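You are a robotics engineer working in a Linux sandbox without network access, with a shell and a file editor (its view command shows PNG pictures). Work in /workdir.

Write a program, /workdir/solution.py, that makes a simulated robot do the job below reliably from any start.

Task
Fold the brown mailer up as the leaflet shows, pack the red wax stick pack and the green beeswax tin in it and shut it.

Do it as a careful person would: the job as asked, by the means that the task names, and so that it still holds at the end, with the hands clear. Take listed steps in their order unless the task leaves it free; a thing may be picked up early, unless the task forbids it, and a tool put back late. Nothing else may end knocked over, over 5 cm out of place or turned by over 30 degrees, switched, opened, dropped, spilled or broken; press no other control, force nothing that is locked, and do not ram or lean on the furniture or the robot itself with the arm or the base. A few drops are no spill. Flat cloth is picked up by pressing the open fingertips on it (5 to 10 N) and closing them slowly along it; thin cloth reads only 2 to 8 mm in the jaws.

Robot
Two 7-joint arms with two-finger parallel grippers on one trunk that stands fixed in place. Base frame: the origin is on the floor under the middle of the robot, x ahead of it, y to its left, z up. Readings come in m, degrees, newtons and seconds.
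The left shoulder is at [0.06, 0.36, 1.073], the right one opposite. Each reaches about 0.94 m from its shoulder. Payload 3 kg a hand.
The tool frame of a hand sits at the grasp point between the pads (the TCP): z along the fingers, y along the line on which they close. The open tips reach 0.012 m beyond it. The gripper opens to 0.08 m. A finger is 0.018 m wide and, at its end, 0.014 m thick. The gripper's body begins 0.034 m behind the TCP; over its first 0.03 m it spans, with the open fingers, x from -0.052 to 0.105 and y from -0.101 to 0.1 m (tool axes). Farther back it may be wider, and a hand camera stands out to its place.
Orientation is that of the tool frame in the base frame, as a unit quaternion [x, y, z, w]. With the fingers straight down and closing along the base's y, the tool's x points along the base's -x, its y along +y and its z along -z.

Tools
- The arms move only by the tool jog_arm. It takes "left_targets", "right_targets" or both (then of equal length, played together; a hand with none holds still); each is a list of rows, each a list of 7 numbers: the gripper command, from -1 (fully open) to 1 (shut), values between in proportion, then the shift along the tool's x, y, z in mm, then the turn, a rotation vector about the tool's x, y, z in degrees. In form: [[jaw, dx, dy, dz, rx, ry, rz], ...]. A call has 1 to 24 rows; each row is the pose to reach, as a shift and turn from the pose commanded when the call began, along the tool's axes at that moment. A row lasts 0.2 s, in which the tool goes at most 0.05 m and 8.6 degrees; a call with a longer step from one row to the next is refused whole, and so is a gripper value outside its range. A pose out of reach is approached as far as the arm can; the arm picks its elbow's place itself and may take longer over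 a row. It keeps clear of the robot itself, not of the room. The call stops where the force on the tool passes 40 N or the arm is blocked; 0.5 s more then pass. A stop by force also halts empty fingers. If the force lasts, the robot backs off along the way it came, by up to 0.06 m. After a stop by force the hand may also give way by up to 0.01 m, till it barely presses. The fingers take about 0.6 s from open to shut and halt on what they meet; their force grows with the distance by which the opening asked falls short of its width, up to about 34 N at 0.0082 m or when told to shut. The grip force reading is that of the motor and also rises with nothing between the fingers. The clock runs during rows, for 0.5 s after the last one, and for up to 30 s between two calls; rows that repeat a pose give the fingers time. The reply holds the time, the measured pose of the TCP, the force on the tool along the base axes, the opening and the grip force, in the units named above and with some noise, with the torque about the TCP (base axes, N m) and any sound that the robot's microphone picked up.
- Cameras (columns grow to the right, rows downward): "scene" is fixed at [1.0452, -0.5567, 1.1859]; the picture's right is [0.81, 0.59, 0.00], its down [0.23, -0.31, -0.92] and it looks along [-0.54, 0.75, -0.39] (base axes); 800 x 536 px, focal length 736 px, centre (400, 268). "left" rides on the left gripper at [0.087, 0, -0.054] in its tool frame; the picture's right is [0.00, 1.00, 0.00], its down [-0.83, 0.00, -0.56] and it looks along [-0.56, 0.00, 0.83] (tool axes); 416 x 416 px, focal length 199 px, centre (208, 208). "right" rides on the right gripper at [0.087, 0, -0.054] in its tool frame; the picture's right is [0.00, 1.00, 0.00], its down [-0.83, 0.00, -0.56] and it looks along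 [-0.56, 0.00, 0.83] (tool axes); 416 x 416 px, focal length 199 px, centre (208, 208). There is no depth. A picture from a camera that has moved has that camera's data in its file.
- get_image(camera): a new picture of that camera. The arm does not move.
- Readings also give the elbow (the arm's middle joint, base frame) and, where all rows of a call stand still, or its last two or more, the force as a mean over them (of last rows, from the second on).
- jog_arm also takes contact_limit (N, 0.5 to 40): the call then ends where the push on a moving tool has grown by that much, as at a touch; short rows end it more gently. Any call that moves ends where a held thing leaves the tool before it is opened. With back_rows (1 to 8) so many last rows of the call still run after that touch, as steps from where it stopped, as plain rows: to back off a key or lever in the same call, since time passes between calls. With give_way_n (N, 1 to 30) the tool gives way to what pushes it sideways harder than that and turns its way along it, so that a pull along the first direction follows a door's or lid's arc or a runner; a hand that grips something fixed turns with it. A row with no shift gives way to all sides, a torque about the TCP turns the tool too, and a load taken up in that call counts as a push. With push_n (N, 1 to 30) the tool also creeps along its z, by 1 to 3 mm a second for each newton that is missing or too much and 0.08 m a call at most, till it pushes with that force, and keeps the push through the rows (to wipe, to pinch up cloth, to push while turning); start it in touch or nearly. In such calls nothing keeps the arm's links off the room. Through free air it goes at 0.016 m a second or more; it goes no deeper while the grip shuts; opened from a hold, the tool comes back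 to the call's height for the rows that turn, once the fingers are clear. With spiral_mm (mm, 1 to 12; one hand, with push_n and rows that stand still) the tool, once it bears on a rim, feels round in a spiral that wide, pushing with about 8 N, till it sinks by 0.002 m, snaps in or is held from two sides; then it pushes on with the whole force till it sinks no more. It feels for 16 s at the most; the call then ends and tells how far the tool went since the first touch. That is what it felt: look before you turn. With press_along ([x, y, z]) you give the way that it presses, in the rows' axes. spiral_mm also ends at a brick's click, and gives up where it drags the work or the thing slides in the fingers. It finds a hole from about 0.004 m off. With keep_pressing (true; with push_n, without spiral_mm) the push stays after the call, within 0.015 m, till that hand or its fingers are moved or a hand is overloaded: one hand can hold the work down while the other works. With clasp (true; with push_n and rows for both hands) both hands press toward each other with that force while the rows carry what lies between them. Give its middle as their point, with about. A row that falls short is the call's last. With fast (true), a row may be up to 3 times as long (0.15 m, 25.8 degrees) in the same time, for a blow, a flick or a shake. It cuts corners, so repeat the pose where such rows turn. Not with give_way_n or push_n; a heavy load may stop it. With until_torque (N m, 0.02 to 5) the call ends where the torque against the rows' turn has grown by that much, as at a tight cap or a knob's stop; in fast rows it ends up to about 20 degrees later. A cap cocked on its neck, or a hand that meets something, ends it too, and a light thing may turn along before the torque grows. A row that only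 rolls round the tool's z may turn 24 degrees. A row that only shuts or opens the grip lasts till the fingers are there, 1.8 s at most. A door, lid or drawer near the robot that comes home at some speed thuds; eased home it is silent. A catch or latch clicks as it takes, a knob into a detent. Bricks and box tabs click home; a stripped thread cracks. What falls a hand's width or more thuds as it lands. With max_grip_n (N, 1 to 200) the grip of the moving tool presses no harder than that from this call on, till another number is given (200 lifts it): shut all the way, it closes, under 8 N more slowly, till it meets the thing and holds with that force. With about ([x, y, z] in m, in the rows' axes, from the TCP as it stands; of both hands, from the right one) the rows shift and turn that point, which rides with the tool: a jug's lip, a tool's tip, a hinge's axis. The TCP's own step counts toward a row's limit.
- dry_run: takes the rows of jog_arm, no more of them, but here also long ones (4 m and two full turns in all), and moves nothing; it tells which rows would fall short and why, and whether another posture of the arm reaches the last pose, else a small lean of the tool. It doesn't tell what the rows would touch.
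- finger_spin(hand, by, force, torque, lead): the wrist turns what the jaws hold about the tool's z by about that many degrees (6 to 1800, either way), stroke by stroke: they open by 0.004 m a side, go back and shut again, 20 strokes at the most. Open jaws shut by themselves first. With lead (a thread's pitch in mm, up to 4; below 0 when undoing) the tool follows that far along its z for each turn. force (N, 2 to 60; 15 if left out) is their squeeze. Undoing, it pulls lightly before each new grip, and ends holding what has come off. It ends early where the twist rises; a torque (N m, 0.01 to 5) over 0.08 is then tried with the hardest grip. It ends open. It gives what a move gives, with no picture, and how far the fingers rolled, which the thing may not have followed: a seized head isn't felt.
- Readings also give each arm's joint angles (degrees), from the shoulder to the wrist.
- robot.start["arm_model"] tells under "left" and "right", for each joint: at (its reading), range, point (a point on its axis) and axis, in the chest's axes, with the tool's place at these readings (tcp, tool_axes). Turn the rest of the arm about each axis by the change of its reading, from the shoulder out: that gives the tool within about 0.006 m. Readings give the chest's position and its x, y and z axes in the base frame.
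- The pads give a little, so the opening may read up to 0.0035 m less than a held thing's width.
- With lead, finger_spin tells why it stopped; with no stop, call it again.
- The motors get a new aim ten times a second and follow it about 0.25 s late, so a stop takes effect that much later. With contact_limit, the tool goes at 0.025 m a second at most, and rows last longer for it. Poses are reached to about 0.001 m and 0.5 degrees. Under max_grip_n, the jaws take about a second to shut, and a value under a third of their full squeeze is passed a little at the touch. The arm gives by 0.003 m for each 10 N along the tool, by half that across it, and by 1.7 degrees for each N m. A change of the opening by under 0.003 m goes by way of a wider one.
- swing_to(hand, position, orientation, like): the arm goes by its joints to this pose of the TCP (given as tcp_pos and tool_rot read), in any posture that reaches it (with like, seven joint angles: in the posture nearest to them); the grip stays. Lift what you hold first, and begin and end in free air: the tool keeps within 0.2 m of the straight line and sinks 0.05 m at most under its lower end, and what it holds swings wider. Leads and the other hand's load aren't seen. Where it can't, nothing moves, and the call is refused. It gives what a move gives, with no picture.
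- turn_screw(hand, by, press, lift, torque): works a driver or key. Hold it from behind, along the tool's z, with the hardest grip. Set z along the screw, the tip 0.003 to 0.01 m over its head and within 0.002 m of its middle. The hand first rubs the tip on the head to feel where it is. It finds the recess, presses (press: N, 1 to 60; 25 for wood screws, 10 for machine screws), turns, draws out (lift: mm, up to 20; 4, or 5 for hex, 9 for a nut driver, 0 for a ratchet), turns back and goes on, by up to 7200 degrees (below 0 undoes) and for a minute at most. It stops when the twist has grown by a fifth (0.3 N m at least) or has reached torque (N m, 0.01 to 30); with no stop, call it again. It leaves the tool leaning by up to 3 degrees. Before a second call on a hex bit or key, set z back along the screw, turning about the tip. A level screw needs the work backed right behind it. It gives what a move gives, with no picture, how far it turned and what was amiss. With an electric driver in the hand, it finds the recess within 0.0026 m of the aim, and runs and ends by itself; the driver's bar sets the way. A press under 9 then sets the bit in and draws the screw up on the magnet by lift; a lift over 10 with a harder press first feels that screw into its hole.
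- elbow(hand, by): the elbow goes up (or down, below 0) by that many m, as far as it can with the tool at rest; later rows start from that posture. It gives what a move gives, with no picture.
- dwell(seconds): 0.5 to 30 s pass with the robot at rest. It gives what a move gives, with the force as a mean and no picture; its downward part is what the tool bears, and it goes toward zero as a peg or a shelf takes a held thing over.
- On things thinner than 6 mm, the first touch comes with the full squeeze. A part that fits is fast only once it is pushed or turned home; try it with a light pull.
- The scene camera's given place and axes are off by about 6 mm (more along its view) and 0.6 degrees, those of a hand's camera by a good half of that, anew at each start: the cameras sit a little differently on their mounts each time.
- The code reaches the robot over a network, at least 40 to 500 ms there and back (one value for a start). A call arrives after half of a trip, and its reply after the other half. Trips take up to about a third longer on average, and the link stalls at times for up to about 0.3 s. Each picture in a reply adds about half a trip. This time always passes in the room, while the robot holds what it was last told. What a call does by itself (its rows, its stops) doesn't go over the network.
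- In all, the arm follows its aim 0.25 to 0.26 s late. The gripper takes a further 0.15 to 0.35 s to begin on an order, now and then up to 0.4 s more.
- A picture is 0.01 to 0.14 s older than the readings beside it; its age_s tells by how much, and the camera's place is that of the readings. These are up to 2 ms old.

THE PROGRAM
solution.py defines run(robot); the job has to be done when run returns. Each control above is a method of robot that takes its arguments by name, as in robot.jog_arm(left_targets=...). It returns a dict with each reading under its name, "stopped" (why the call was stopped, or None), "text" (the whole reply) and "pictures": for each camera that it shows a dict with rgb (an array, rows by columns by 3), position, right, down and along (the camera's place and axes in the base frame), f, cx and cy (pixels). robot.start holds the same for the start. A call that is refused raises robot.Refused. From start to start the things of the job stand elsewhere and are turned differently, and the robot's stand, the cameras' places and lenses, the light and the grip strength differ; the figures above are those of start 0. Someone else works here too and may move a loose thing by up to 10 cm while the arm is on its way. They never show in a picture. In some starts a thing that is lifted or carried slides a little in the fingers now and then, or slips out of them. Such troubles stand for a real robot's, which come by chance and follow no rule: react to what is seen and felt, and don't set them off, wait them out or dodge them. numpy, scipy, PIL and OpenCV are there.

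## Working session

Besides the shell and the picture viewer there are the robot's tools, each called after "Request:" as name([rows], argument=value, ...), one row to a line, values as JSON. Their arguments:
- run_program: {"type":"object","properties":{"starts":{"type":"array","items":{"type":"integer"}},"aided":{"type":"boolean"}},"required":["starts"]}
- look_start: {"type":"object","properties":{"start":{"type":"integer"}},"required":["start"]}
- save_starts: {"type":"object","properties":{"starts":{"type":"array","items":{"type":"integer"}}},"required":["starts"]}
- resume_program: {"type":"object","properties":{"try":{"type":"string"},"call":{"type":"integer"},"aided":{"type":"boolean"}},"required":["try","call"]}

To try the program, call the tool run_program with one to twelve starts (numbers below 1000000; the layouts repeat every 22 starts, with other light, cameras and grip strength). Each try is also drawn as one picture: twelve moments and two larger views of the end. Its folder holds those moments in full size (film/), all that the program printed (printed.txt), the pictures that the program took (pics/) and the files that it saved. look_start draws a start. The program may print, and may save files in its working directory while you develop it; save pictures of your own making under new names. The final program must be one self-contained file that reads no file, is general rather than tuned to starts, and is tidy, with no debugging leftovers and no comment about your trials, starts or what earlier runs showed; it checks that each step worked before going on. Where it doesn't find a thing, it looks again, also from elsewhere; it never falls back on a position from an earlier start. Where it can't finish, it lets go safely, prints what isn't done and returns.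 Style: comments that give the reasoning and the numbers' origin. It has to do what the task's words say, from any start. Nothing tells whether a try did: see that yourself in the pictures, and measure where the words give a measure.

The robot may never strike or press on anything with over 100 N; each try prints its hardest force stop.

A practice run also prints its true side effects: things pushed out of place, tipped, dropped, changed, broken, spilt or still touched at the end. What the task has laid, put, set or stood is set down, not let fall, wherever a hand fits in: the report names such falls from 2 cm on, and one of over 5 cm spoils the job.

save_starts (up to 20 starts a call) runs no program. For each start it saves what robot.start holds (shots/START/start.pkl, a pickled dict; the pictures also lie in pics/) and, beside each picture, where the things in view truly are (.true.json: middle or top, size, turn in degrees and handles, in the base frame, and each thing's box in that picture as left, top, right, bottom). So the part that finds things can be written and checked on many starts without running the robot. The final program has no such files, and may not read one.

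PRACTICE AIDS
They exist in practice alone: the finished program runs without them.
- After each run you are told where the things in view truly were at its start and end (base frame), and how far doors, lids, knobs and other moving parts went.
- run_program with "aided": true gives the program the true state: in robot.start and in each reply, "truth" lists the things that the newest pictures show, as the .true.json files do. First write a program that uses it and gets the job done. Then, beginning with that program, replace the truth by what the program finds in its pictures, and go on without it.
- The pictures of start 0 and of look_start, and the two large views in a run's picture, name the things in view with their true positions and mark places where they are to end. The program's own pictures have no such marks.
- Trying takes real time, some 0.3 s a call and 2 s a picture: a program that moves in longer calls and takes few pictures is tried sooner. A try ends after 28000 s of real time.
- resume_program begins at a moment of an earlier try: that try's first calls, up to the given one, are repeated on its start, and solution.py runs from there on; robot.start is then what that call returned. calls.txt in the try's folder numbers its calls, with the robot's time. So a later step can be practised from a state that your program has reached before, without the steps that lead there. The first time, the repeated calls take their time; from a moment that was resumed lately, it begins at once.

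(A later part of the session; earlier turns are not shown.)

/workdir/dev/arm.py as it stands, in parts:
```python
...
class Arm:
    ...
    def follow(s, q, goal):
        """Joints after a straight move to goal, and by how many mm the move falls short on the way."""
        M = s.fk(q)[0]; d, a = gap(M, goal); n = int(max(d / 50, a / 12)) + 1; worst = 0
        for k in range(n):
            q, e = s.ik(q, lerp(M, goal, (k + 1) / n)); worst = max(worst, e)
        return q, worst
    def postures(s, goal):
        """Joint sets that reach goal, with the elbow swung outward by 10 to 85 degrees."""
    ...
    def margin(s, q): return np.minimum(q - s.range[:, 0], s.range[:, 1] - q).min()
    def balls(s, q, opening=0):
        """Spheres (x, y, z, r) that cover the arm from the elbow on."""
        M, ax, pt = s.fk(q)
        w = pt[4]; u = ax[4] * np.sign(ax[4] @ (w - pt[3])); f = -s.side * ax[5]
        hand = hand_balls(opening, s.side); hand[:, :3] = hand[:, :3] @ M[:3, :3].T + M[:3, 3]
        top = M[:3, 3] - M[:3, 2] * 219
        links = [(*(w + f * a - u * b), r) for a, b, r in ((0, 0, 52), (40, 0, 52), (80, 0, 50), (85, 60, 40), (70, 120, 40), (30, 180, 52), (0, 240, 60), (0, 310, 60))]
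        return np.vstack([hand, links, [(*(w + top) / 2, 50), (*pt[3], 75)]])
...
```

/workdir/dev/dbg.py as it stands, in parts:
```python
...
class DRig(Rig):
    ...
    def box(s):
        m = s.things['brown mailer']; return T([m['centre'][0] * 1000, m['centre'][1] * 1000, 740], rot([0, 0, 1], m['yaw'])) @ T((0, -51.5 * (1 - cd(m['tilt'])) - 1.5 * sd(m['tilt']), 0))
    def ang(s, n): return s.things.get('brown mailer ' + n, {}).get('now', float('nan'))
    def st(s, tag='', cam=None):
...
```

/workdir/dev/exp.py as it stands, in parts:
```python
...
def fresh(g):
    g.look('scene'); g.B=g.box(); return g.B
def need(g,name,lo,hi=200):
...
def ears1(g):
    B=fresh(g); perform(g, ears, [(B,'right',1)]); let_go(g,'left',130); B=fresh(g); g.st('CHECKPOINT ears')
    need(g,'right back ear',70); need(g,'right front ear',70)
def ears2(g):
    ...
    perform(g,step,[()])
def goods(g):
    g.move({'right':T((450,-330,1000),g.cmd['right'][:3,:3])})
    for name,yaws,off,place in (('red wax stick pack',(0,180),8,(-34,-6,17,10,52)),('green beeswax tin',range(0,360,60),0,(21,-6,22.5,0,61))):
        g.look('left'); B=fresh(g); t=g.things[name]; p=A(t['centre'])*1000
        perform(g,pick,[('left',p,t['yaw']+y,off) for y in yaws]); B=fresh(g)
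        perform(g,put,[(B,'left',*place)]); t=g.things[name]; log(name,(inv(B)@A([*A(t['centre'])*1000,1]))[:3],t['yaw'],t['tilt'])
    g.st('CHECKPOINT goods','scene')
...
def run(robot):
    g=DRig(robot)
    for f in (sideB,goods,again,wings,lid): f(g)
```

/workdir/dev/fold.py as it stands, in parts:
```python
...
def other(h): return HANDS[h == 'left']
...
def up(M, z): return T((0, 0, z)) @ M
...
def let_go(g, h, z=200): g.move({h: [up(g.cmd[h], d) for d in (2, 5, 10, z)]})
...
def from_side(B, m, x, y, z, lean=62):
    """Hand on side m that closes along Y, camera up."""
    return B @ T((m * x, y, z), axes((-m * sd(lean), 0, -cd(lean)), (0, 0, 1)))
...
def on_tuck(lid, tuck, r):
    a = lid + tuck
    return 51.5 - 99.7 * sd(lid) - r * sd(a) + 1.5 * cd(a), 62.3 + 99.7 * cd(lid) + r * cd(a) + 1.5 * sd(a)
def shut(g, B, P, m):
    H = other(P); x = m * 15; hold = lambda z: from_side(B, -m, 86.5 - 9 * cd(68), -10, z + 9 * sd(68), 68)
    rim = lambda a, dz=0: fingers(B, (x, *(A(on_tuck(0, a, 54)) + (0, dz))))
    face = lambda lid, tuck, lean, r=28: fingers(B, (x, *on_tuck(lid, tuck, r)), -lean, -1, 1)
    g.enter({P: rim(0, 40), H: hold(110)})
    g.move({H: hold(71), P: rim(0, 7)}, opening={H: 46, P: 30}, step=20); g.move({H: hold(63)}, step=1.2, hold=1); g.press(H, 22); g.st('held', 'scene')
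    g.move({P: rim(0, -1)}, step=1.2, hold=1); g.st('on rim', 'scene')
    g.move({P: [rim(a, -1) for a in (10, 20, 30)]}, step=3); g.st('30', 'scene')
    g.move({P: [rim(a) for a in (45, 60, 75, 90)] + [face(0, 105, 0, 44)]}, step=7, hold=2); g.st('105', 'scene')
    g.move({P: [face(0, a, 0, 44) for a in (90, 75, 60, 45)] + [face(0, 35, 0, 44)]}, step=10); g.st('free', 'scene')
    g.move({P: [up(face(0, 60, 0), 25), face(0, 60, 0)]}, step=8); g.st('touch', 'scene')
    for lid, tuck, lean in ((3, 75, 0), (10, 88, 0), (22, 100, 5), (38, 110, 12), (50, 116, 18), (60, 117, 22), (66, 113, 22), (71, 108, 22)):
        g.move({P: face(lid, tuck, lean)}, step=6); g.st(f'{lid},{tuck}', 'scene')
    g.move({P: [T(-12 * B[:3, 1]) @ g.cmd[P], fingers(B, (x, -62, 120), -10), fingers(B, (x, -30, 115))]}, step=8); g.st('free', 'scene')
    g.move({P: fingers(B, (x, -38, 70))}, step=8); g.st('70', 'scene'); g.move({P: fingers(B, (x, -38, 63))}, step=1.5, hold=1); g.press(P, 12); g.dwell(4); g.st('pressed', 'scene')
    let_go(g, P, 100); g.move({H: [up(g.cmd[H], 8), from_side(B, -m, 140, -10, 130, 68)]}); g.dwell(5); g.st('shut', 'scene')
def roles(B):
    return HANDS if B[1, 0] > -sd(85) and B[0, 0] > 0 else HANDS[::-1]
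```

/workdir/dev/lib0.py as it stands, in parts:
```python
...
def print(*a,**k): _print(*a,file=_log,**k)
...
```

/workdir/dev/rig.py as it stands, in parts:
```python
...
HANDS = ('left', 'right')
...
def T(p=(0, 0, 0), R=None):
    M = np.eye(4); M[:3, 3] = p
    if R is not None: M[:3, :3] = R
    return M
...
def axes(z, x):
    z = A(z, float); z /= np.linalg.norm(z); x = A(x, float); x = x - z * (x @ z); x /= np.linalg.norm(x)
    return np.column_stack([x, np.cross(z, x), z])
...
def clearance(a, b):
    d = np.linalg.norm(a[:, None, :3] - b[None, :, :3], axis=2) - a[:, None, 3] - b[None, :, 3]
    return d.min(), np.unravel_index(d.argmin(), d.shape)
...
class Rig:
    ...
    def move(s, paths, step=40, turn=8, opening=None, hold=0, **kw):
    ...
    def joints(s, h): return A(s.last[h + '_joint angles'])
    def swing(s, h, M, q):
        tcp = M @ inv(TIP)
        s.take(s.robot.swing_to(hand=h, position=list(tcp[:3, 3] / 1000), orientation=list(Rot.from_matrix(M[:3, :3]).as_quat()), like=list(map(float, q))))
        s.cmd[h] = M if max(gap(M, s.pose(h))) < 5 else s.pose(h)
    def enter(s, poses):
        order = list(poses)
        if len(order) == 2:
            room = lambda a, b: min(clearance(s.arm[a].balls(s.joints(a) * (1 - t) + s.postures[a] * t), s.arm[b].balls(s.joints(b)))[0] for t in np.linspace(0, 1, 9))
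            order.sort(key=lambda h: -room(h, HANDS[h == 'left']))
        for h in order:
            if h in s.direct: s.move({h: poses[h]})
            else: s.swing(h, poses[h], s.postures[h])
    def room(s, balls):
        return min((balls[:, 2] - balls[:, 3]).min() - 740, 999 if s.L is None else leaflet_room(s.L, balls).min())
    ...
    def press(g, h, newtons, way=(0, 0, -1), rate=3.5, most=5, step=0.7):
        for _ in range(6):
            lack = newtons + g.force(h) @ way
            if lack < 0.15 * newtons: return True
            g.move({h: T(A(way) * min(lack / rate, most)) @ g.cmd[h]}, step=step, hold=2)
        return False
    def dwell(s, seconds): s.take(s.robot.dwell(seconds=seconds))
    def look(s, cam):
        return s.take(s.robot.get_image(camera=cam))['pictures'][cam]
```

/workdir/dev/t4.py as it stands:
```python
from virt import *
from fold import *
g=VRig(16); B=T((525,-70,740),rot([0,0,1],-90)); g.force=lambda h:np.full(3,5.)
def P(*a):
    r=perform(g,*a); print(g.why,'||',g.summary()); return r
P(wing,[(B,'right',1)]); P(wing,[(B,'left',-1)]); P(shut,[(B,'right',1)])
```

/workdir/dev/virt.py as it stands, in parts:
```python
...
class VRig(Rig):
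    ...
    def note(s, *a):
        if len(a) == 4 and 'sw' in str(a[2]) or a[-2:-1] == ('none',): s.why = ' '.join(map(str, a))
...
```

View /workdir/pics/v.png

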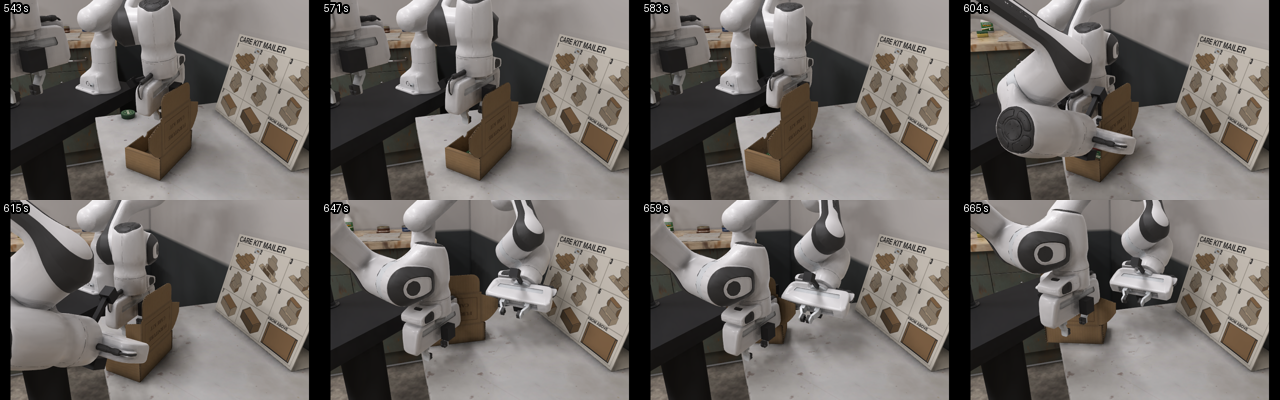

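```bash
cd /workdir/dev; python3 - <<'E'
s=open('rig.py').read()
a=s.index("    def enter(s, poses):"); b=s.index("    def room(s, balls)")
s=s[:a]+'''    solids = ()
    def free(s, balls):
        d = s.room(balls)
        for F, half in s.solids:
            p = np.abs((balls[:, :3] - F[:3, 3]) @ F[:3, :3]) - half
            d = min(d, (np.linalg.norm(np.maximum(p, 0), axis=1) + np.minimum(p.max(1), 0) - balls[:, 3]).min())
        return d
    def route(s, h, goal, q_goal, others):
        """Up, across and down: (room, the pose above the start, the pose above the goal, the joints there)."""
        arm = s.arm[h]; best = (-999,)
        def room(q):
            b = arm.balls(q, s.open[h]); return min(s.free(b), clearance(b, others)[0])
        def ladder(q, M):
            out = [(0, q, M, 99)]; least = min(room(q), 30)
            for k, z in enumerate((70, 140, 210, 280)):
                for back in (0, 60):
                    P = T((-back * (k + 1) / 2, 0, z)) @ M; p, e = arm.follow(q, P)
                    if e < 1 and arm.margin(p) > 3 and min(room(q + (p - q) * t) for t in (.25, .5, .75, 1)) > least - 3: out.append((z + back, p, P, room(p))); break
            return out
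        for a, b in sorted(((a, b) for a in ladder(s.joints(h), s.cmd[h]) for b in ladder(q_goal, goal)), key=lambda p: p[0][0] + p[1][0]):
            d = min(room(a[1] + (b[1] - a[1]) * t) for t in np.linspace(0, 1, 15))
            if d > best[0] + 2: best = d, a[2], b[2], b[1]
            if d > 35: break
        return best
    def enter(s, poses):
        now = {h: s.arm[h].balls(s.joints(h), s.open[h]) for h in HANDS}; plans = []
        for order in {tuple(poses), tuple(poses)[::-1]}:
            at = dict(now); routes = []
            for h in order:
                routes.append((h, s.route(h, poses[h], s.postures[h], at[HANDS[h == 'left']]))); at[h] = s.arm[h].balls(s.postures[h], s.open[h])
            plans.append(routes)
        for h, (d, a, b, q) in max(plans, key=lambda p: min(r[0] for _, r in p)):
            s.note(f'   route {h} {d:.0f} up {a[2, 3] - s.cmd[h][2, 3]:.0f} down {b[2, 3] - poses[h][2, 3]:.0f}')
            if a is not s.cmd[h]: s.move({h: a})
            s.swing(h, b, q)
            if b is not poses[h]: s.move({h: poses[h]})
'''+s[b:]
open('rig.py','w').write(s)
s=open('exp.py').read()
s=s.replace("g.look('scene'); g.B=g.box(); return g.B","g.look('scene'); B=g.B=g.box(); g.solids=[(B@T((0,0,32)),(90,53,32)),(B@T((0,51.5,140)),(128,6,77)),(B@T((0,25,110)),(80,26,45))]; return g.B")
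s=s.replace("for f in (sideB,goods,again,wings,lid)","for f in (sideB,aside,again,wings,lid)").replace("def goods(g):","def aside(g): g.move({'right':[up(g.cmd['right'],100),T((450,-330,1000),g.cmd['right'][:3,:3])]})\ndef goods(g):")
open('exp.py','w').write(s)
s=open('t4.py').read()
s=s.replace("def P(","g.solids=[(B@T((0,0,32)),(90,53,32)),(B@T((0,51.5,140)),(128,6,77)),(B@T((0,25,110)),(80,26,45))]; g.note=lambda *a: print(*a); g.why=''\ndef P(")
open('t4.py','w').write(s)
E
time python3 t4.py
```

```text
wing 34 L 50 R 50 c 79 sw [40, 30] ['right', 1]
   route right 53 up 0 down 210
   route left 40 up 0 down 70
 || c 27 body/body@140 | leaf 215 lbody@swingl | tab 90 rbox@45 | lim 34 l4@swingr | 
wing 35 L 35room R 50 c 79 sw [31, 40] ['left', -1]
   route left 47 up 70 down 210
   route right 35 up 140 down 70
 || c 27 body/body@140 | leaf 50 lwrist@at wing | tab 90 lbox@45 | lim 36 r4@front held | 
shut 34 L 50 R 31lim c 70 sw [34, 70] ['right', 1]
   route left 49 up 140 down 210
   route right 39 up 70 down 0
 || c 19 cam/body@70 | leaf 118 lwrist@shut | tab 44 lbox@held | lim 16 r7@free | 
real	0m6.790s
user	0m6.544s
sys	0m0.348s
```

Request:
resume_program(try="063_start16", call=256, aided=true)

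```text
start 16: the program ran to its end; ended at 697 s after 177 calls; force stops 0; side effects: none; picture: runs/070_start16/film.png
truly, at the start (base frame, m): brown mailer middle [0.532, -0.045, 0.741], turned -43.0 degrees; red wax stick pack middle [0.471, 0.191, 0.748], turned 27.0 degrees; brown mailer inside top [0.534, -0.042, 0.743], turned -43.0 degrees; green beeswax tin middle [0.334, 0.148, 0.749], turned -48.0 degrees; brown mailer right front ear middle [0.556, -0.177, 0.741], turned to -0.0 degrees (shut 90.0, open 0.0); brown mailer front wall middle [0.476, -0.105, 0.741], turned to 0.0 degrees (shut 90.0, open 0.0); brown mailer right outer wall middle [0.619, -0.126, 0.741], turned to -0.0 degrees (shut 90.0, open 0.0); brown mailer right wall top middle [0.644, -0.149, 0.741], turned to -0.0 degrees (shut 90.0, open 0.0); brown mailer right inner wall middle [0.668, -0.171, 0.741], turned to -0.0 degrees (shut 90.0, open 0.0); brown mailer left lid wing middle [0.569, 0.142, 0.741], turned to 0.0 degrees (shut 90.0, open 0.0); brown mailer left back ear middle [0.507, 0.087, 0.741], turned to 0.0 degrees (shut 90.0, open 0.0); brown mailer right back ear middle [0.665, -0.059, 0.741], turned to 0.0 degrees (shut 90.0, open 0.0); mailer leaflet middle [0.778, 0.236, 0.887], turned -47.0 degrees; brown mailer left inner wall middle [0.395, 0.081, 0.741], turned to -0.0 degrees (shut 90.0, open 0.0); brown mailer left front ear middle [0.398, -0.032, 0.741], turned to -0.0 degrees (shut 90.0, open 0.0); brown mailer back wall middle [0.587, 0.015, 0.741], turned to -0.0 degrees (shut 90.0, open 0.0)
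truly, at the end (base frame, m): brown mailer middle [0.522, -0.068, 0.741], turned -90.0 degrees; red wax stick pack middle [0.471, 0.191, 0.748], turned 27.0 degrees; brown mailer inside top [0.526, -0.068, 0.743], turned -90.0 degrees; green beeswax tin middle [0.334, 0.148, 0.749], turned -48.0 degrees; brown mailer tuck flap middle [0.56, -0.068, 0.919], turned to 54.4 degrees (shut 90.0, open 0.0); brown mailer left lid wing middle [0.556, 0.005, 0.854], turned to 100.9 degrees (shut 90.0, open 0.0); brown mailer left wall top middle [0.521, 0.017, 0.802], turned to 92.9 degrees (shut 90.0, open 0.0); brown mailer right lid wing middle [0.557, -0.141, 0.854], turned to 100.9 degrees (shut 90.0, open 0.0); brown mailer lid middle [0.578, -0.068, 0.852], turned to -1.0 degrees (shut 90.0, open 0.0); brown mailer left outer wall middle [0.521, 0.02, 0.772], turned to 89.5 degrees (shut 90.0, open 0.0); brown mailer right wall top middle [0.522, -0.154, 0.802], turned to 92.9 degrees (shut 90.0, open 0.0); brown mailer left inner wall middle [0.521, 0.013, 0.773], turned to 86.5 degrees (shut 90.0, open 0.0); brown mailer front wall middle [0.47, -0.068, 0.772], turned to 90.4 degrees (shut 90.0, open 0.0); brown mailer right inner wall middle [0.522, -0.15, 0.773], turned to 86.5 degrees (shut 90.0, open 0.0); brown mailer right outer wall middle [0.522, -0.157, 0.772], turned to 89.6 degrees (shut 90.0, open 0.0); brown mailer back wall middle [0.574, -0.068, 0.772], turned to 87.7 degrees (shut 90.0, open 0.0)
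truly, parts that move: brown mailer right front ear turns from 90 (shut) to 0 (open) degrees: -0 at the start, -0 to 96.8 on the way, 89.5 at the end; brown mailer front wall turns from 90 (shut) to 0 (open) degrees: 0 at the start, 0 to 90.5 on the way, 90.4 at the end; brown mailer right outer wall turns from 90 (shut) to 0 (open) degrees: -0 at the start, -0.1 to 90.5 on the way, 89.6 at the end; brown mailer right wall top turns from 90 (shut) to 0 (open) degrees: -0 at the start, -0.2 to 94.1 on the way, 92.9 at the end; brown mailer right inner wall turns from 90 (shut) to 0 (open) degrees: -0 at the start, -0 to 128.5 on the way, 86.5 at the end; brown mailer left lid wing turns from 90 (shut) to 0 (open) degrees: 0 at the start, 0 to 172 on the way, 100.9 at the end; brown mailer left back ear turns from 90 (shut) to 0 (open) degrees: 0 at the start, 0 to 0 on the way, 0 at the end; brown mailer right back ear turns from 90 (shut) to 0 (open) degrees: 0 at the start, 0 to 95.2 on the way, 89.5 at the end
```

```bash
cd /workdir; dev/S 170 170 | sed -n '1p;12,200p' | sed -E 's/ (lwt|rwt)=8[0-9]//g'
```

```text
== 070_start16 23:16:36
[36] 482s level l(-129,-21,62|-5,-1,23) r(72,-22,53|0,0,3) rbe=95 rfe=97 riw=88 rwt=12 box(1,1,1) 1 t0
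[39] 487s down l(-179,-24,103|0,0,0) r(69,-22,25|1,1,-0) rbe=93 rfe=93 riw=128 row=88 rwt=8 box(0,3,2) 0 t0
[41] 490s shut 10.6 f11.1 l(-179,-23,103|0,1,0) r(69,-23,25|0,-1,1) riw=124 rwt=52 box(-15,2,2) 0 t0 tab 79.21,4.40
[44] 494s down 9.3 f3.9 l(-179,-24,103|0,-1,0) r(69,-22,21|2,0,9) riw=120 rwt=60 box(-16,2,2) 0 t0 tab 81.70,3.65
  [45] STOP stopped in row 5 (right hand): the held thing left the tool
[47] 497s down 9.5 f4.9 l(-179,-24,103|0,0,0) r(70,-21,20|0,0,17) riw=108 rwt=72 box(-16,3,3) 0 t1 tab 82.33,2.40
  [48] note: heard: click
[49] 499s down 9.9 f5.5 l(-179,-24,103|-1,-1,-0) r(70,-21,19|2,-2,22) riw=98 box(-16,3,4) 0 t2 tab 82.29,1.29
[51] 501s down 10.0 f5.3 l(-179,-24,103|0,0,-0) r(71,-21,18|2,1,23) box(-15,3,5) 0 t2
[54] 504s home 10.0 f5.4 l(-179,-24,103|0,0,1) r(71,-21,18|0,-1,29) riw=88 rwt=93 box(-15,3,5) 0 t2
[56] 506s eased 9.3 f3.6 l(-179,-23,103|0,0,0) r(69,-22,20|1,0,0) riw=88 rwt=93 box(-16,1,3) 0 t1
[58] 508s open l(-179,-23,103|-1,0,0) r(69,-22,20|0,1,0) riw=88 box(-16,2,1) 0 t0
[61] 510s off l(-179,-23,103|0,1,0) r(69,-22,84|0,0,-1) riw=88 box(-16,2,1) 0 t0
[63] 512s CHECKPOINT formed l(-177,-22,183|0,0,-0) r(69,-22,83|0,0,1) riw=88 box(-16,2,1) 0 t0
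shift 36 L 50 R 50 c 188 sw [39] ['left', -1]
   route left 41 up 0 down 140
[73] 528s shifted l(-54,-62,109|0,0,-0) r(293,-109,260|0,-1,-1) riw=88 box(32,-46,1) 2 t0
wing 36 L 50 R 50 c 79 sw [34, 30] ['right', 1]
   route left 69 up 140 down 70
   route right 47 up 0 down 140
[84] 547s front held l(-41,-51,62|0,-2,22) r(175,91,153|0,1,0) liw=86 lwt=94 riw=88 box(0,0,2) -0 t0 tab 82.26,-0.08
[86] 549s at wing l(-41,-51,62|1,-3,23) r(116,94,109|-1,0,0) liw=86 lwt=94 riw=88 box(0,0,2) -0 t0 tab 82.26,-0.09
[88] 552s 45 l(-41,-51,62|-2,-2,23) r(110,62,108|3,2,1) liw=86 lwt=94 lid=7 riw=88 rlw=25 box(0,0,3) -0 t1 tab 82.26,-0.09
[90] 555s 140 l(-41,-51,62|0,-2,22) r(48,46,108|1,-2,0) liw=86 lwt=94 lid=-2 riw=88 rlw=147 box(0,0,2) -1 t1 tab 82.26,-0.09
[93] 561s pinched 8.0 l(-40,-51,62|0,0,23) r(48,47,108|0,2,1) liw=86 lwt=94 lid=2 riw=88 rlw=172 box(0,-1,2) -1 t0 tab 82.26,-0.09
[96] 566s free l(-40,-50,62|0,-1,22) r(130,30,130|1,0,1) liw=86 lwt=94 riw=88 rlw=101 box(0,0,2) -1 t0 tab 82.26,-0.11
wing 36 L 49room R 50 c 79 sw [31, 40] ['left', -1]
   route left 38 up 70 down 210
   route right 42 up 140 down 140
[109] 591s front held l(-174,89,149|0,-1,0) r(41,-51,62|1,-2,22) liw=86 lwt=93 riw=86 rlw=101 rwt=94 box(0,1,2) 0 t0 tab 82.26,-0.09
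[111] 593s at wing l(-117,95,108|0,0,0) r(41,-51,62|0,-2,22) liw=86 lwt=93 riw=86 rlw=101 rwt=94 box(0,1,2) 0 t0 tab 82.26,-0.09
[113] 596s 45 l(-109,64,108|-4,1,1) r(41,-51,62|2,-2,22) liw=87 llw=26 lwt=93 lid=7 riw=86 rlw=101 rwt=94 box(0,0,3) 1 t1 tab 82.37,-0.10
[115] 599s 140 l(-48,47,108|0,-1,-0) r(41,-50,62|0,-2,22) liw=87 llw=146 lwt=93 lid=-2 riw=86 rlw=101 rwt=94 box(0,0,2) 1 t0 tab 82.26,-0.11
[118] 606s pinched 7.3 l(-48,48,108|0,0,2) r(41,-50,62|1,-2,21) liw=87 llw=172 lid=2 riw=86 rlw=101 rwt=94 box(-1,0,1) 1 t0 tab 82.26,-0.11
[121] 610s free l(-130,30,129|0,1,1) r(41,-50,62|0,-1,22) liw=87 llw=101 riw=86 rlw=101 rwt=94 box(-1,0,2) 1 t0 tab 82.26,-0.11
[123] 612s CHECKPOINT wings l(-130,31,129|-1,0,-0) r(41,-50,125|1,0,0) liw=87 llw=101 riw=86 rlw=101 rwt=93 box(0,0,1) 1 t0
shut 34 L 50 R 30lim c 70 sw [34, 70] ['right', 1]
   route left 49 up 140 down 210
   route right 39 up 70 down 0
[134] 633s held l(-82,-9.8,72|-1,0,21) r(14,53,224|-1,1,1) liw=87 llw=101 lwt=94 riw=86 rlw=101 rwt=93 box(0,0,1) -0 t0 tab 82.26,-0.06
[136] 636s on rim l(-82,-9.8,72|-1,1,21) r(15,53,217|1,0,4) liw=87 llw=101 lwt=94 riw=86 rlw=101 rwt=93 box(0,0,1) -0 t0 tab 82.26,-0.06
[138] 639s 30 l(-82,-9.8,72|0,2,20) r(15,26,215|3,-2,15) liw=87 llw=101 lwt=94 lid=8 riw=86 rlw=101 rwt=93 T=3 box(0,0,1) -0 t0 tab 82.15,-0.06
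[140] 643s 105 l(-82,-9.7,72|0,-1,20) r(15,-0.9,152|1,-1,2) B=85 liw=87 llw=101 lwt=94 lid=4 riw=86 rlw=101 rwt=93 T=104 box(0,0,1) -0 t0 tab 82.26,-0.07
[142] 646s free l(-82,-9.7,72|-1,0,20) r(15,18,199|1,0,-0) B=85 liw=87 llw=101 lwt=94 riw=86 rlw=101 rwt=93 T=54 box(0,0,1) -0 t0 tab 82.26,-0.07
[144] 648s touch l(-82,-9.7,72|-1,0,21) r(14,18,178|-2,-1,2) B=85 liw=86 llw=101 lwt=94 lid=-4 riw=86 rlw=101 rwt=93 T=82 box(0,0,1) -0 t0 tab 82.15,-0.07
[146] 649s 3,75 l(-82,-9.7,72|-1,0,20) r(15,8.8,171|-1,0,2) B=85 liw=86 llw=101 lwt=94 riw=86 rlw=101 rwt=93 T=87 box(0,0,1) -0 t0 tab 82.15,-0.07
[148] 651s 10,88 l(-82,-9.7,72|0,0,20) r(15,-2.7,159|1,-1,1) B=85 liw=86 llw=101 lwt=94 lid=6 riw=86 rlw=101 rwt=93 T=94 box(0,0,1) -0 t0 tab 82.15,-0.07
[150] 653s 22,100 l(-82,-9.7,72|-1,0,20) r(14,-20,141|1,0,2) liw=86 llw=101 lwt=94 lid=10 riw=86 rlw=101 rwt=93 T=104 box(0,0,1) -0 t0 tab 82.26,-0.08
[152] 655s 38,110 l(-82,-9.7,72|-1,1,20) r(14,-35,116|0,0,-0) liw=86 llw=101 lwt=94 riw=86 rlw=101 rwt=93 T=70 box(0,0,1) -0 t0 tab 82.26,-0.08
[154] 657s 50,116 l(-82,-9.7,72|1,0,20) r(15,-42,97|-1,0,2) liw=86 llw=101 lwt=94 lid=5 riw=86 rlw=101 rwt=93 T=81 box(0,0,1) -0 t0 tab 82.26,-0.08
[156] 659s 60,117 l(-82,-9.7,72|1,0,20) r(15,-46,81|-1,0,1) liw=86 llw=101 lwt=94 lid=9 riw=86 rlw=101 rwt=93 T=90 box(0,0,1) -0 t0 tab 82.26,-0.08
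[158] 660s 66,113 l(-82,-9.7,72|0,0,21) r(15,-50,72|0,0,1) liw=86 llw=101 lwt=94 lid=11 riw=86 rlw=101 rwt=93 T=96 box(0,0,1) -0 t0 tab 82.26,-0.08
[160] 662s 71,108 l(-82,-9.7,72|-1,0,21) r(15,-53,63|-1,0,0) liw=86 llw=101 lwt=94 riw=86 rlw=101 rwt=93 T=59 box(0,0,1) -0 t0 tab 82.26,-0.08
[162] 666s free l(-81,-9.7,72|-2,-1,21) r(15,-31,115|0,0,-0) B=88 liw=86 llw=101 lwt=94 lid=-4 riw=86 rlw=101 rwt=93 T=54 box(0,0,1) -0 t0 tab 82.26,-0.09
[164] 668s 70 l(-81,-9.7,72|0,1,21) r(15,-38,69|0,0,-0) B=88 liw=86 llw=101 lwt=94 riw=86 rlw=101 rwt=93 T=54 box(0,0,1) -0 t0 tab 82.26,-0.09
[173] 687s pressed l(-81,-9.6,72|0,1,20) r(15,-38,43|0,0,-1) B=88 liw=86 llw=101 lwt=94 riw=86 rlw=101 rwt=93 T=54 box(0,0,1) -0 t0 tab 82.26,-0.09
[177] 696s shut l(-140,-10,130|0,0,-0) r(15,-38,143|-1,0,0) B=88 liw=86 llw=101 lwt=93 riw=86 rlw=101 rwt=93 T=54 box(-2,0,1) -0 t0
```

```bash
cd /workdir
cd dev; python3 - <<'E'
s=open('fold.py').read()
a=s.index('def shut('); b=s.index('def roles')
s=s[:a]+'''def across(B, m, y, z, lean=0):
    """Hand that closes along Y and leans to the front, camera toward side m."""
    return B @ T((m * 20, y, z), axes((0, sd(lean), -cd(lean)), (m, 0, 0)))
def on_ridge(B, m, lid, tuck, lean, opening=32):
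    """The back fingertip on the lid, the front one on the tuck flap."""
    n = A([(cd(a), sd(a)) for a in (lid, lid + tuck)]); ridge = (51.5 - 99.7 * sd(lid), 62.3 + 99.7 * cd(lid))
    return across(B, m, *(ridge + np.linalg.solve(n, 1.5 + opening / 2 * (n @ (cd(lean), sd(lean))) * (-1, 1))), lean)
def shut(g, B, P, m, back):
    H = other(P); hold = lambda z: from_side(B, -m, 86.5 - 9 * cd(68), -10, z + 9 * sd(68), 68)
    def rim(a, dz=0):
        y, z = on_tuck(0, a, 54); return across(B, m, y + 39 + back * max(0, 1 - a / 20), z + dz)
    g.enter({P: rim(0, 40), H: hold(110)})
    g.move({H: hold(71), P: rim(0, 7)}, opening={H: 46, P: 66}, step=20); g.move({H: hold(63)}, step=1.2, hold=1); g.press(H, 22); g.st('held', ['scene', P])
    g.move({P: rim(0, -1)}, step=1.2, hold=1); g.st('on rim', 'scene')
    g.move({P: [rim(a, -1) for a in (10, 20, 30, 40)]}, step=3); g.st('40', 'scene')
    g.move({P: [rim(a) for a in (50, 62, 75, 90)] + [across(B, m, 41, 152)]}, step=6, hold=1); g.st('105', 'scene')
    g.move({P: g.cmd[P]}, opening=32); g.st('closed', 'scene')
    for lid, tuck, lean in ((8, 112, 0), (20, 112, 3), (35, 115, 10), (50, 119, 18), (60, 120, 22), (68, 114, 22)):
        g.move({P: on_ridge(B, m, lid, tuck, lean)}, step=6); g.st(f'{lid},{tuck}', 'scene')
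    g.move({P: g.cmd[P]}, opening=44); g.st('open', 'scene')
    g.move({P: across(B, m, -40, 90, 5)}, step=5); g.st('90', 'scene')
    g.move({P: across(B, m, -40, 70)}, step=4); g.st('70', 'scene'); g.move({P: across(B, m, -40, 63)}, step=1.5, hold=1); g.press(P, 12, most=2); g.dwell(4); g.st('pressed', 'scene')
    let_go(g, P, 100); g.st('free', 'scene'); g.move({H: [up(g.cmd[H], 8), from_side(B, -m, 140, -10, 130, 68)]}); g.dwell(15); g.st('shut', ['scene', P])
'''+s[b:]
open('fold.py','w').write(s)
s=open('exp.py').read()
s=s.replace("[(B,'right',1)])\ndef again","[(B,'right',1,214*sd(90-g.ang('back wall'))-154*sd(g.ang('lid')))])\ndef again").replace("for f in (sideB,aside,again,wings,lid)","for f in (lid,)")
open('exp.py','w').write(s)
E
sed -i "s/P(shut,\[(B,'right',1)\])/P(shut,[(B,'right',1,0)])/" t4.py; python3 t4.py | tail -4; grep -n "def lid" -A1 exp.py; sed -n '377,381p' ../runs/070_start16/calls.txt
```

```text
shut 36 L 50 R 50 c 76 sw [34, 40] ['right', 1, 0]
   route right 39 up 140 down 0
   route left 41 up 140 down 140
 || c 67 cam/box@35,115 | leaf 112 lwrist@swingr | tab 44 lbox@held | lim 37 r4@swingr | 
63:def lid(g):
64-    B=fresh(g); perform(g,shut,[(B,'right',1,214*sd(90-g.ang('back wall'))-154*sd(g.ang('lid')))])
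377 609.7 s get_image
378 611.5 s jog_arm
379 611.7 s get_image
380 612.0 s get_image
381 616.7 s jog_arm
```

Request:
resume_program(try="070_start16", call=379, aided=true)

```text
start 16: the program crashed; ended at 611 s after 1 calls; force stops 0; side effects: none; picture: runs/071_start16/film.png
truly, at the start (base frame, m): brown mailer middle [0.532, -0.045, 0.741], turned -43.0 degrees; red wax stick pack middle [0.471, 0.191, 0.748], turned 27.0 degrees; brown mailer inside top [0.534, -0.042, 0.743], turned -43.0 degrees; green beeswax tin middle [0.334, 0.148, 0.749], turned -48.0 degrees; brown mailer right front ear middle [0.556, -0.177, 0.741], turned to -0.0 degrees (shut 90.0, open 0.0); brown mailer front wall middle [0.476, -0.105, 0.741], turned to 0.0 degrees (shut 90.0, open 0.0); brown mailer right outer wall middle [0.619, -0.126, 0.741], turned to -0.0 degrees (shut 90.0, open 0.0); brown mailer right wall top middle [0.644, -0.149, 0.741], turned to -0.0 degrees (shut 90.0, open 0.0); brown mailer right inner wall middle [0.668, -0.171, 0.741], turned to -0.0 degrees (shut 90.0, open 0.0); brown mailer left lid wing middle [0.569, 0.142, 0.741], turned to 0.0 degrees (shut 90.0, open 0.0); brown mailer left back ear middle [0.507, 0.087, 0.741], turned to 0.0 degrees (shut 90.0, open 0.0); brown mailer right back ear middle [0.665, -0.059, 0.741], turned to 0.0 degrees (shut 90.0, open 0.0); mailer leaflet middle [0.778, 0.236, 0.887], turned -47.0 degrees; brown mailer left inner wall middle [0.395, 0.081, 0.741], turned to -0.0 degrees (shut 90.0, open 0.0); brown mailer left front ear middle [0.398, -0.032, 0.741], turned to -0.0 degrees (shut 90.0, open 0.0); brown mailer back wall middle [0.587, 0.015, 0.741], turned to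 -0.0 degrees (shut 90.0, open 0.0)
truly, at the end (base frame, m): brown mailer middle [0.523, -0.07, 0.741], turned -91.0 degrees; red wax stick pack middle [0.471, 0.191, 0.748], turned 27.0 degrees; brown mailer inside top [0.527, -0.07, 0.743], turned -91.0 degrees; green beeswax tin middle [0.334, 0.148, 0.749], turned -48.0 degrees; brown mailer left lid wing middle [0.554, 0.002, 0.853], turned to 101.2 degrees (shut 90.0, open 0.0); brown mailer right lid wing middle [0.553, -0.143, 0.853], turned to 100.7 degrees (shut 90.0, open 0.0); brown mailer left wall top middle [0.523, 0.015, 0.802], turned to 92.6 degrees (shut 90.0, open 0.0); brown mailer right wall top middle [0.522, -0.155, 0.802], turned to 91.7 degrees (shut 90.0, open 0.0); brown mailer front wall middle [0.471, -0.07, 0.772], turned to 90.7 degrees (shut 90.0, open 0.0); brown mailer lid middle [0.575, -0.071, 0.852], turned to -1.3 degrees (shut 90.0, open 0.0); brown mailer right front ear middle [0.493, -0.155, 0.77], turned to 89.6 degrees (shut 90.0, open 0.0); brown mailer left outer wall middle [0.523, 0.018, 0.772], turned to 89.6 degrees (shut 90.0, open 0.0); brown mailer left inner wall middle [0.523, 0.011, 0.773], turned to 86.7 degrees (shut 90.0, open 0.0); brown mailer right inner wall middle [0.522, -0.151, 0.773], turned to 87.6 degrees (shut 90.0, open 0.0); brown mailer tuck flap middle [0.577, -0.071, 0.929], turned to 0.9 degrees (shut 90.0, open 0.0); brown mailer right outer wall middle [0.522, -0.159, 0.772], turned to 89.6 degrees (shut 90.0, open 0.0)
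truly, parts that move: brown mailer right front ear turns from 90 (shut) to 0 (open) degrees: -0 at the start, -0 to 96.8 on the way, 89.6 at the end; brown mailer front wall turns from 90 (shut) to 0 (open) degrees: 0 at the start, 0 to 90.7 on the way, 90.7 at the end; brown mailer right outer wall turns from 90 (shut) to 0 (open) degrees: -0 at the start, -0.1 to 90.5 on the way, 89.6 at the end; brown mailer right wall top turns from 90 (shut) to 0 (open) degrees: -0 at the start, -0.2 to 93.1 on the way, 91.7 at the end; brown mailer right inner wall turns from 90 (shut) to 0 (open) degrees: -0 at the start, -0 to 128.8 on the way, 87.6 at the end; brown mailer left lid wing turns from 90 (shut) to 0 (open) degrees: 0 at the start, 0 to 172 on the way, 101.2 at the end; brown mailer left back ear turns from 90 (shut) to 0 (open) degrees: 0 at the start, 0 to 0 on the way, 0 at the end; brown mailer right back ear turns from 90 (shut) to 0 (open) degrees: 0 at the start, 0 to 95.2 on the way, 89.7 at the end
Traceback (most recent call last):
  File "solution.py", line 4, in run
    try: exp.run(robot)
         ~~~~~~~^^^^^^^
  File "/workdir/dev/exp.py", line 69, in run
    for f in (lid,): f(g)
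                     ~^^^
  File "/workdir/dev/exp.py", line 64, in lid
    B=fresh(g); perform(g,shut,[(B,'right',1,214*sd(90-g.ang('back wall'))-154*sd(g.ang('lid')))])
                ~~~~~~~^^^^^^^^^^^^^^^^^^^^^^^^^^^^^^^^^^^^^^^^^^^^^^^^^^^^^^^^^^^^^^^^^^^^^^^^^^^
  File "/workdir/dev/plan.py", line 55, in perform
    p = plan(g, step, *args)
  File "/workdir/dev/plan.py", line 42, in plan
    ghost = Ghost(g); step(ghost, *args); best = (-999, None, 'none')
                      ~~~~^^^^^^^^^^^^^^
  File "/workdir/dev/fold.py", line 229, in shut
    g.move({P: rim(0, -1)}, step=1.2, hold=1); g.st('on rim', 'scene')
    ~~~~~~^^^^^^^^^^^^^^^^^^^^^^^^^^^^^^^^^^^
  File "/workdir/dev/plan.py", line 16, in move
    n = int(max(max(gap(s.cmd[h], to[h]) / A([60, 15])) for h in to)) + 1; at = dict(s.cmd)
        ~~~^^^^^^^^^^^^^^^^^^^^^^^^^^^^^^^^^^^^^^^^^^^^^^^^^^^^^^^^^^
ValueError: cannot convert float NaN to integer
```

```bash
cd /workdir; dev/S 170 170 l | sed -E 's/ (lwt|rwt|liw|riw)=[89][0-9]//g; s/ tab .*//'
```

```text
== 071_start16 23:28:56
```

```bash
cd /workdir/dev; sed -i "s/214\*sd(90-g.ang('back wall'))-154/-154/" exp.py
```

```text
(no output)
```

Request:
resume_program(try="070_start16", call=379, aided=true)

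```text
start 16: the program ran to its end; ended at 693 s after 50 calls; force stops 0; side effects: none; picture: runs/072_start16/film.png
truly, at the start (base frame, m): brown mailer middle [0.532, -0.045, 0.741], turned -43.0 degrees; red wax stick pack middle [0.471, 0.191, 0.748], turned 27.0 degrees; brown mailer inside top [0.534, -0.042, 0.743], turned -43.0 degrees; green beeswax tin middle [0.334, 0.148, 0.749], turned -48.0 degrees; brown mailer right front ear middle [0.556, -0.177, 0.741], turned to -0.0 degrees (shut 90.0, open 0.0); brown mailer front wall middle [0.476, -0.105, 0.741], turned to 0.0 degrees (shut 90.0, open 0.0); brown mailer right outer wall middle [0.619, -0.126, 0.741], turned to -0.0 degrees (shut 90.0, open 0.0); brown mailer right wall top middle [0.644, -0.149, 0.741], turned to -0.0 degrees (shut 90.0, open 0.0); brown mailer right inner wall middle [0.668, -0.171, 0.741], turned to -0.0 degrees (shut 90.0, open 0.0); brown mailer left lid wing middle [0.569, 0.142, 0.741], turned to 0.0 degrees (shut 90.0, open 0.0); brown mailer left back ear middle [0.507, 0.087, 0.741], turned to 0.0 degrees (shut 90.0, open 0.0); brown mailer right back ear middle [0.665, -0.059, 0.741], turned to 0.0 degrees (shut 90.0, open 0.0); mailer leaflet middle [0.778, 0.236, 0.887], turned -47.0 degrees; brown mailer left inner wall middle [0.395, 0.081, 0.741], turned to -0.0 degrees (shut 90.0, open 0.0); brown mailer left front ear middle [0.398, -0.032, 0.741], turned to -0.0 degrees (shut 90.0, open 0.0); brown mailer back wall middle [0.587, 0.015, 0.741], turned to -0.0 degrees (shut 90.0, open 0.0)
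truly, at the end (base frame, m): brown mailer middle [0.522, -0.069, 0.741], turned -91.0 degrees; red wax stick pack middle [0.471, 0.191, 0.748], turned 27.0 degrees; green beeswax tin middle [0.334, 0.148, 0.749], turned -48.0 degrees; brown mailer left wall top middle [0.523, 0.016, 0.802], turned to 92.6 degrees (shut 90.0, open 0.0); brown mailer lid middle [0.523, -0.069, 0.8], turned to 91.4 degrees (shut 90.0, open 0.0); brown mailer left outer wall middle [0.523, 0.019, 0.772], turned to 89.6 degrees (shut 90.0, open 0.0); brown mailer left inner wall middle [0.523, 0.012, 0.773], turned to 86.7 degrees (shut 90.0, open 0.0); brown mailer left front ear middle [0.491, 0.016, 0.773], turned to 89.6 degrees (shut 90.0, open 0.0); brown mailer left lid wing middle [0.524, 0.004, 0.778], turned to 101.0 degrees (shut 90.0, open 0.0); brown mailer right wall top middle [0.521, -0.154, 0.802], turned to 91.2 degrees (shut 90.0, open 0.0); brown mailer front wall middle [0.468, -0.069, 0.772], turned to 84.5 degrees (shut 90.0, open 0.0); brown mailer tuck flap middle [0.473, -0.069, 0.771], turned to 88.1 degrees (shut 90.0, open 0.0); brown mailer right lid wing middle [0.523, -0.142, 0.778], turned to 100.6 degrees (shut 90.0, open 0.0); brown mailer right front ear middle [0.49, -0.154, 0.773], turned to 89.4 degrees (shut 90.0, open 0.0); brown mailer right inner wall middle [0.521, -0.15, 0.773], turned to 88.1 degrees (shut 90.0, open 0.0); brown mailer right outer wall middle [0.521, -0.158, 0.772], turned to 89.5 degrees (shut 90.0, open 0.0)
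truly, parts that move: brown mailer right front ear turns from 90 (shut) to 0 (open) degrees: -0 at the start, -0 to 89.4 on the way, 89.4 at the end; brown mailer front wall turns from 90 (shut) to 0 (open) degrees: 0 at the start, 0 to 90.7 on the way, 84.5 at the end; brown mailer right outer wall turns from 90 (shut) to 0 (open) degrees: -0 at the start, -0 to 89.6 on the way, 89.5 at the end; brown mailer right wall top turns from 90 (shut) to 0 (open) degrees: -0 at the start, -0 to 91.7 on the way, 91.2 at the end; brown mailer right inner wall turns from 90 (shut) to 0 (open) degrees: -0 at the start, -0 to 88.1 on the way, 88.1 at the end; brown mailer left lid wing turns from 90 (shut) to 0 (open) degrees: 0 at the start, 0 to 101.2 on the way, 101 at the end; brown mailer left back ear turns from 90 (shut) to 0 (open) degrees: 0 at the start, 0 to 0 on the way, 0 at the end; brown mailer right back ear turns from 90 (shut) to 0 (open) degrees: 0 at the start, 0 to 89.6 on the way, 89.5 at the end
```

```bash
cd /workdir; dev/S 170 170 l | sed -E 's/ (lwt|rwt|liw|riw)=[89][0-9]//g; s/ tab .*//'
```

```text
== 072_start16 23:33:30
shut 36 L 50 R 50 c 76 sw [33, 40] ['right', 1, np.float64(3.493849370208329)]
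   route right 39 up 140 down 0
   route left 42 up 140 down 140
[12] 632s held r(19,96,224|1,-1,-0) llw=101 rlw=101 box(0,-1,2) 0 t0
[14] 635s on rim r(20,96,217|2,1,4) llw=101 rlw=101 box(0,0,1) 0 t0
[16] 639s 40 r(20,56,209|3,-1,14) llw=101 lid=11 rlw=101 T=8 box(0,0,1) 0 t0
[18] 643s 105 r(20,41,153|2,-1,3) B=87 llw=101 lid=3 rlw=101 T=103 box(0,0,1) 0 t0
[20] 644s closed r(20,42,153|1,0,4) B=85 llw=101 lid=5 rlw=101 T=109 box(0,0,1) 0 t0
[22] 646s 8,112 r(20,25,148|1,0,3) llw=101 lid=8 rlw=101 T=110 box(0,0,1) 0 t0
[24] 648s 20,112 r(20,10,141|-1,1,5) llw=101 lid=16 rlw=101 T=109 box(0,0,1) 0 t0
[26] 649s 35,115 r(19,-6.1,124|0,0,3) llw=101 lid=32 rlw=101 T=114 box(0,0,1) 0 t0
[28] 651s 50,119 r(20,-18,105|2,-3,5) llw=101 lid=48 rlw=101 T=116 box(0,0,1) 0 t0
[30] 653s 60,120 r(19,-22,94|-1,-3,4) llw=101 lid=60 rlw=101 T=115 box(0,0,1) 1 t0
[32] 654s 68,114 r(20,-28,85|-2,-1,4) llw=101 lid=65 rlw=101 T=111 box(0,0,1) 1 t0
[34] 657s open r(19,-28,87|0,1,1) llw=101 lid=61 rlw=101 T=106 box(0,0,1) 1 t0
[36] 658s 90 r(21,-39,91|1,3,2) F=84 llw=101 lid=66 rlw=101 T=101 box(0,0,1) 0 t0
[38] 660s 70 r(20,-39,70|0,0,2) F=84 llw=101 lid=83 rlw=101 T=94 box(0,-1,1) 0 t0
[44] 672s pressed r(20,-39,61|1,-2,11) F=84 llw=101 lid=91 rlw=101 T=88 box(0,0,1) 0 t0
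[46] 674s free r(21,-40,156|-1,0,-1) F=84 llw=101 lid=91 rlw=101 T=88 box(0,-1,2) 0 t0
[50] 692s shut r(21,-39,156|0,0,0) F=84 llw=101 lid=91 rlw=101 T=88 box(-1,-1,1) 0 t0
```

```bash
cd /workdir; dev/M 072 2 1.0 -2:200,150,700,536 -1; ls runs/072_start16/film | tail -2; python3 - <<'E'
import json,glob
for f in sorted(glob.glob('/workdir/runs/072_start16/pics/*.json'))[-3:]: print(f)
E
```

```text
10_675s.png
11_693s.png
/workdir/runs/072_start16/pics/482_scene.json
/workdir/runs/072_start16/pics/485_scene.json
/workdir/runs/072_start16/pics/486_right.json
```

View /workdir/pics/v.png

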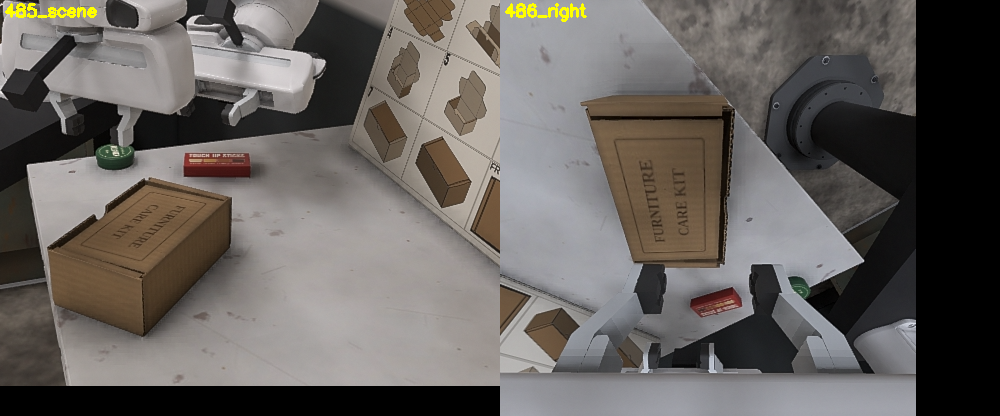

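```bash
cd /workdir/dev; cat >> exp.py <<'E'
def run(robot):
    g=DRig(robot); B=g.box(); c=(B@A([0,70,0,1]))[:3]; out=[robot.start['pictures']]
    look=lambda s,az,r,z: T(c+(-r*cd(az),s*r*sd(az),z),axes((0,0,-1),(-cd(az),s*sd(az),0)))
    g.strict=False
    g.move({h:up(g.cmd[h],80) for h in HANDS})
    g.move({'left':look(1,75,170,320),'right':look(-1,75,170,320)},hold=1); out.append({k:g.look(k) for k in ('left','right','scene')})
    pickle.dump((out,g.things),open('survey.pkl','wb'))
E
```

```text
(no output)
```

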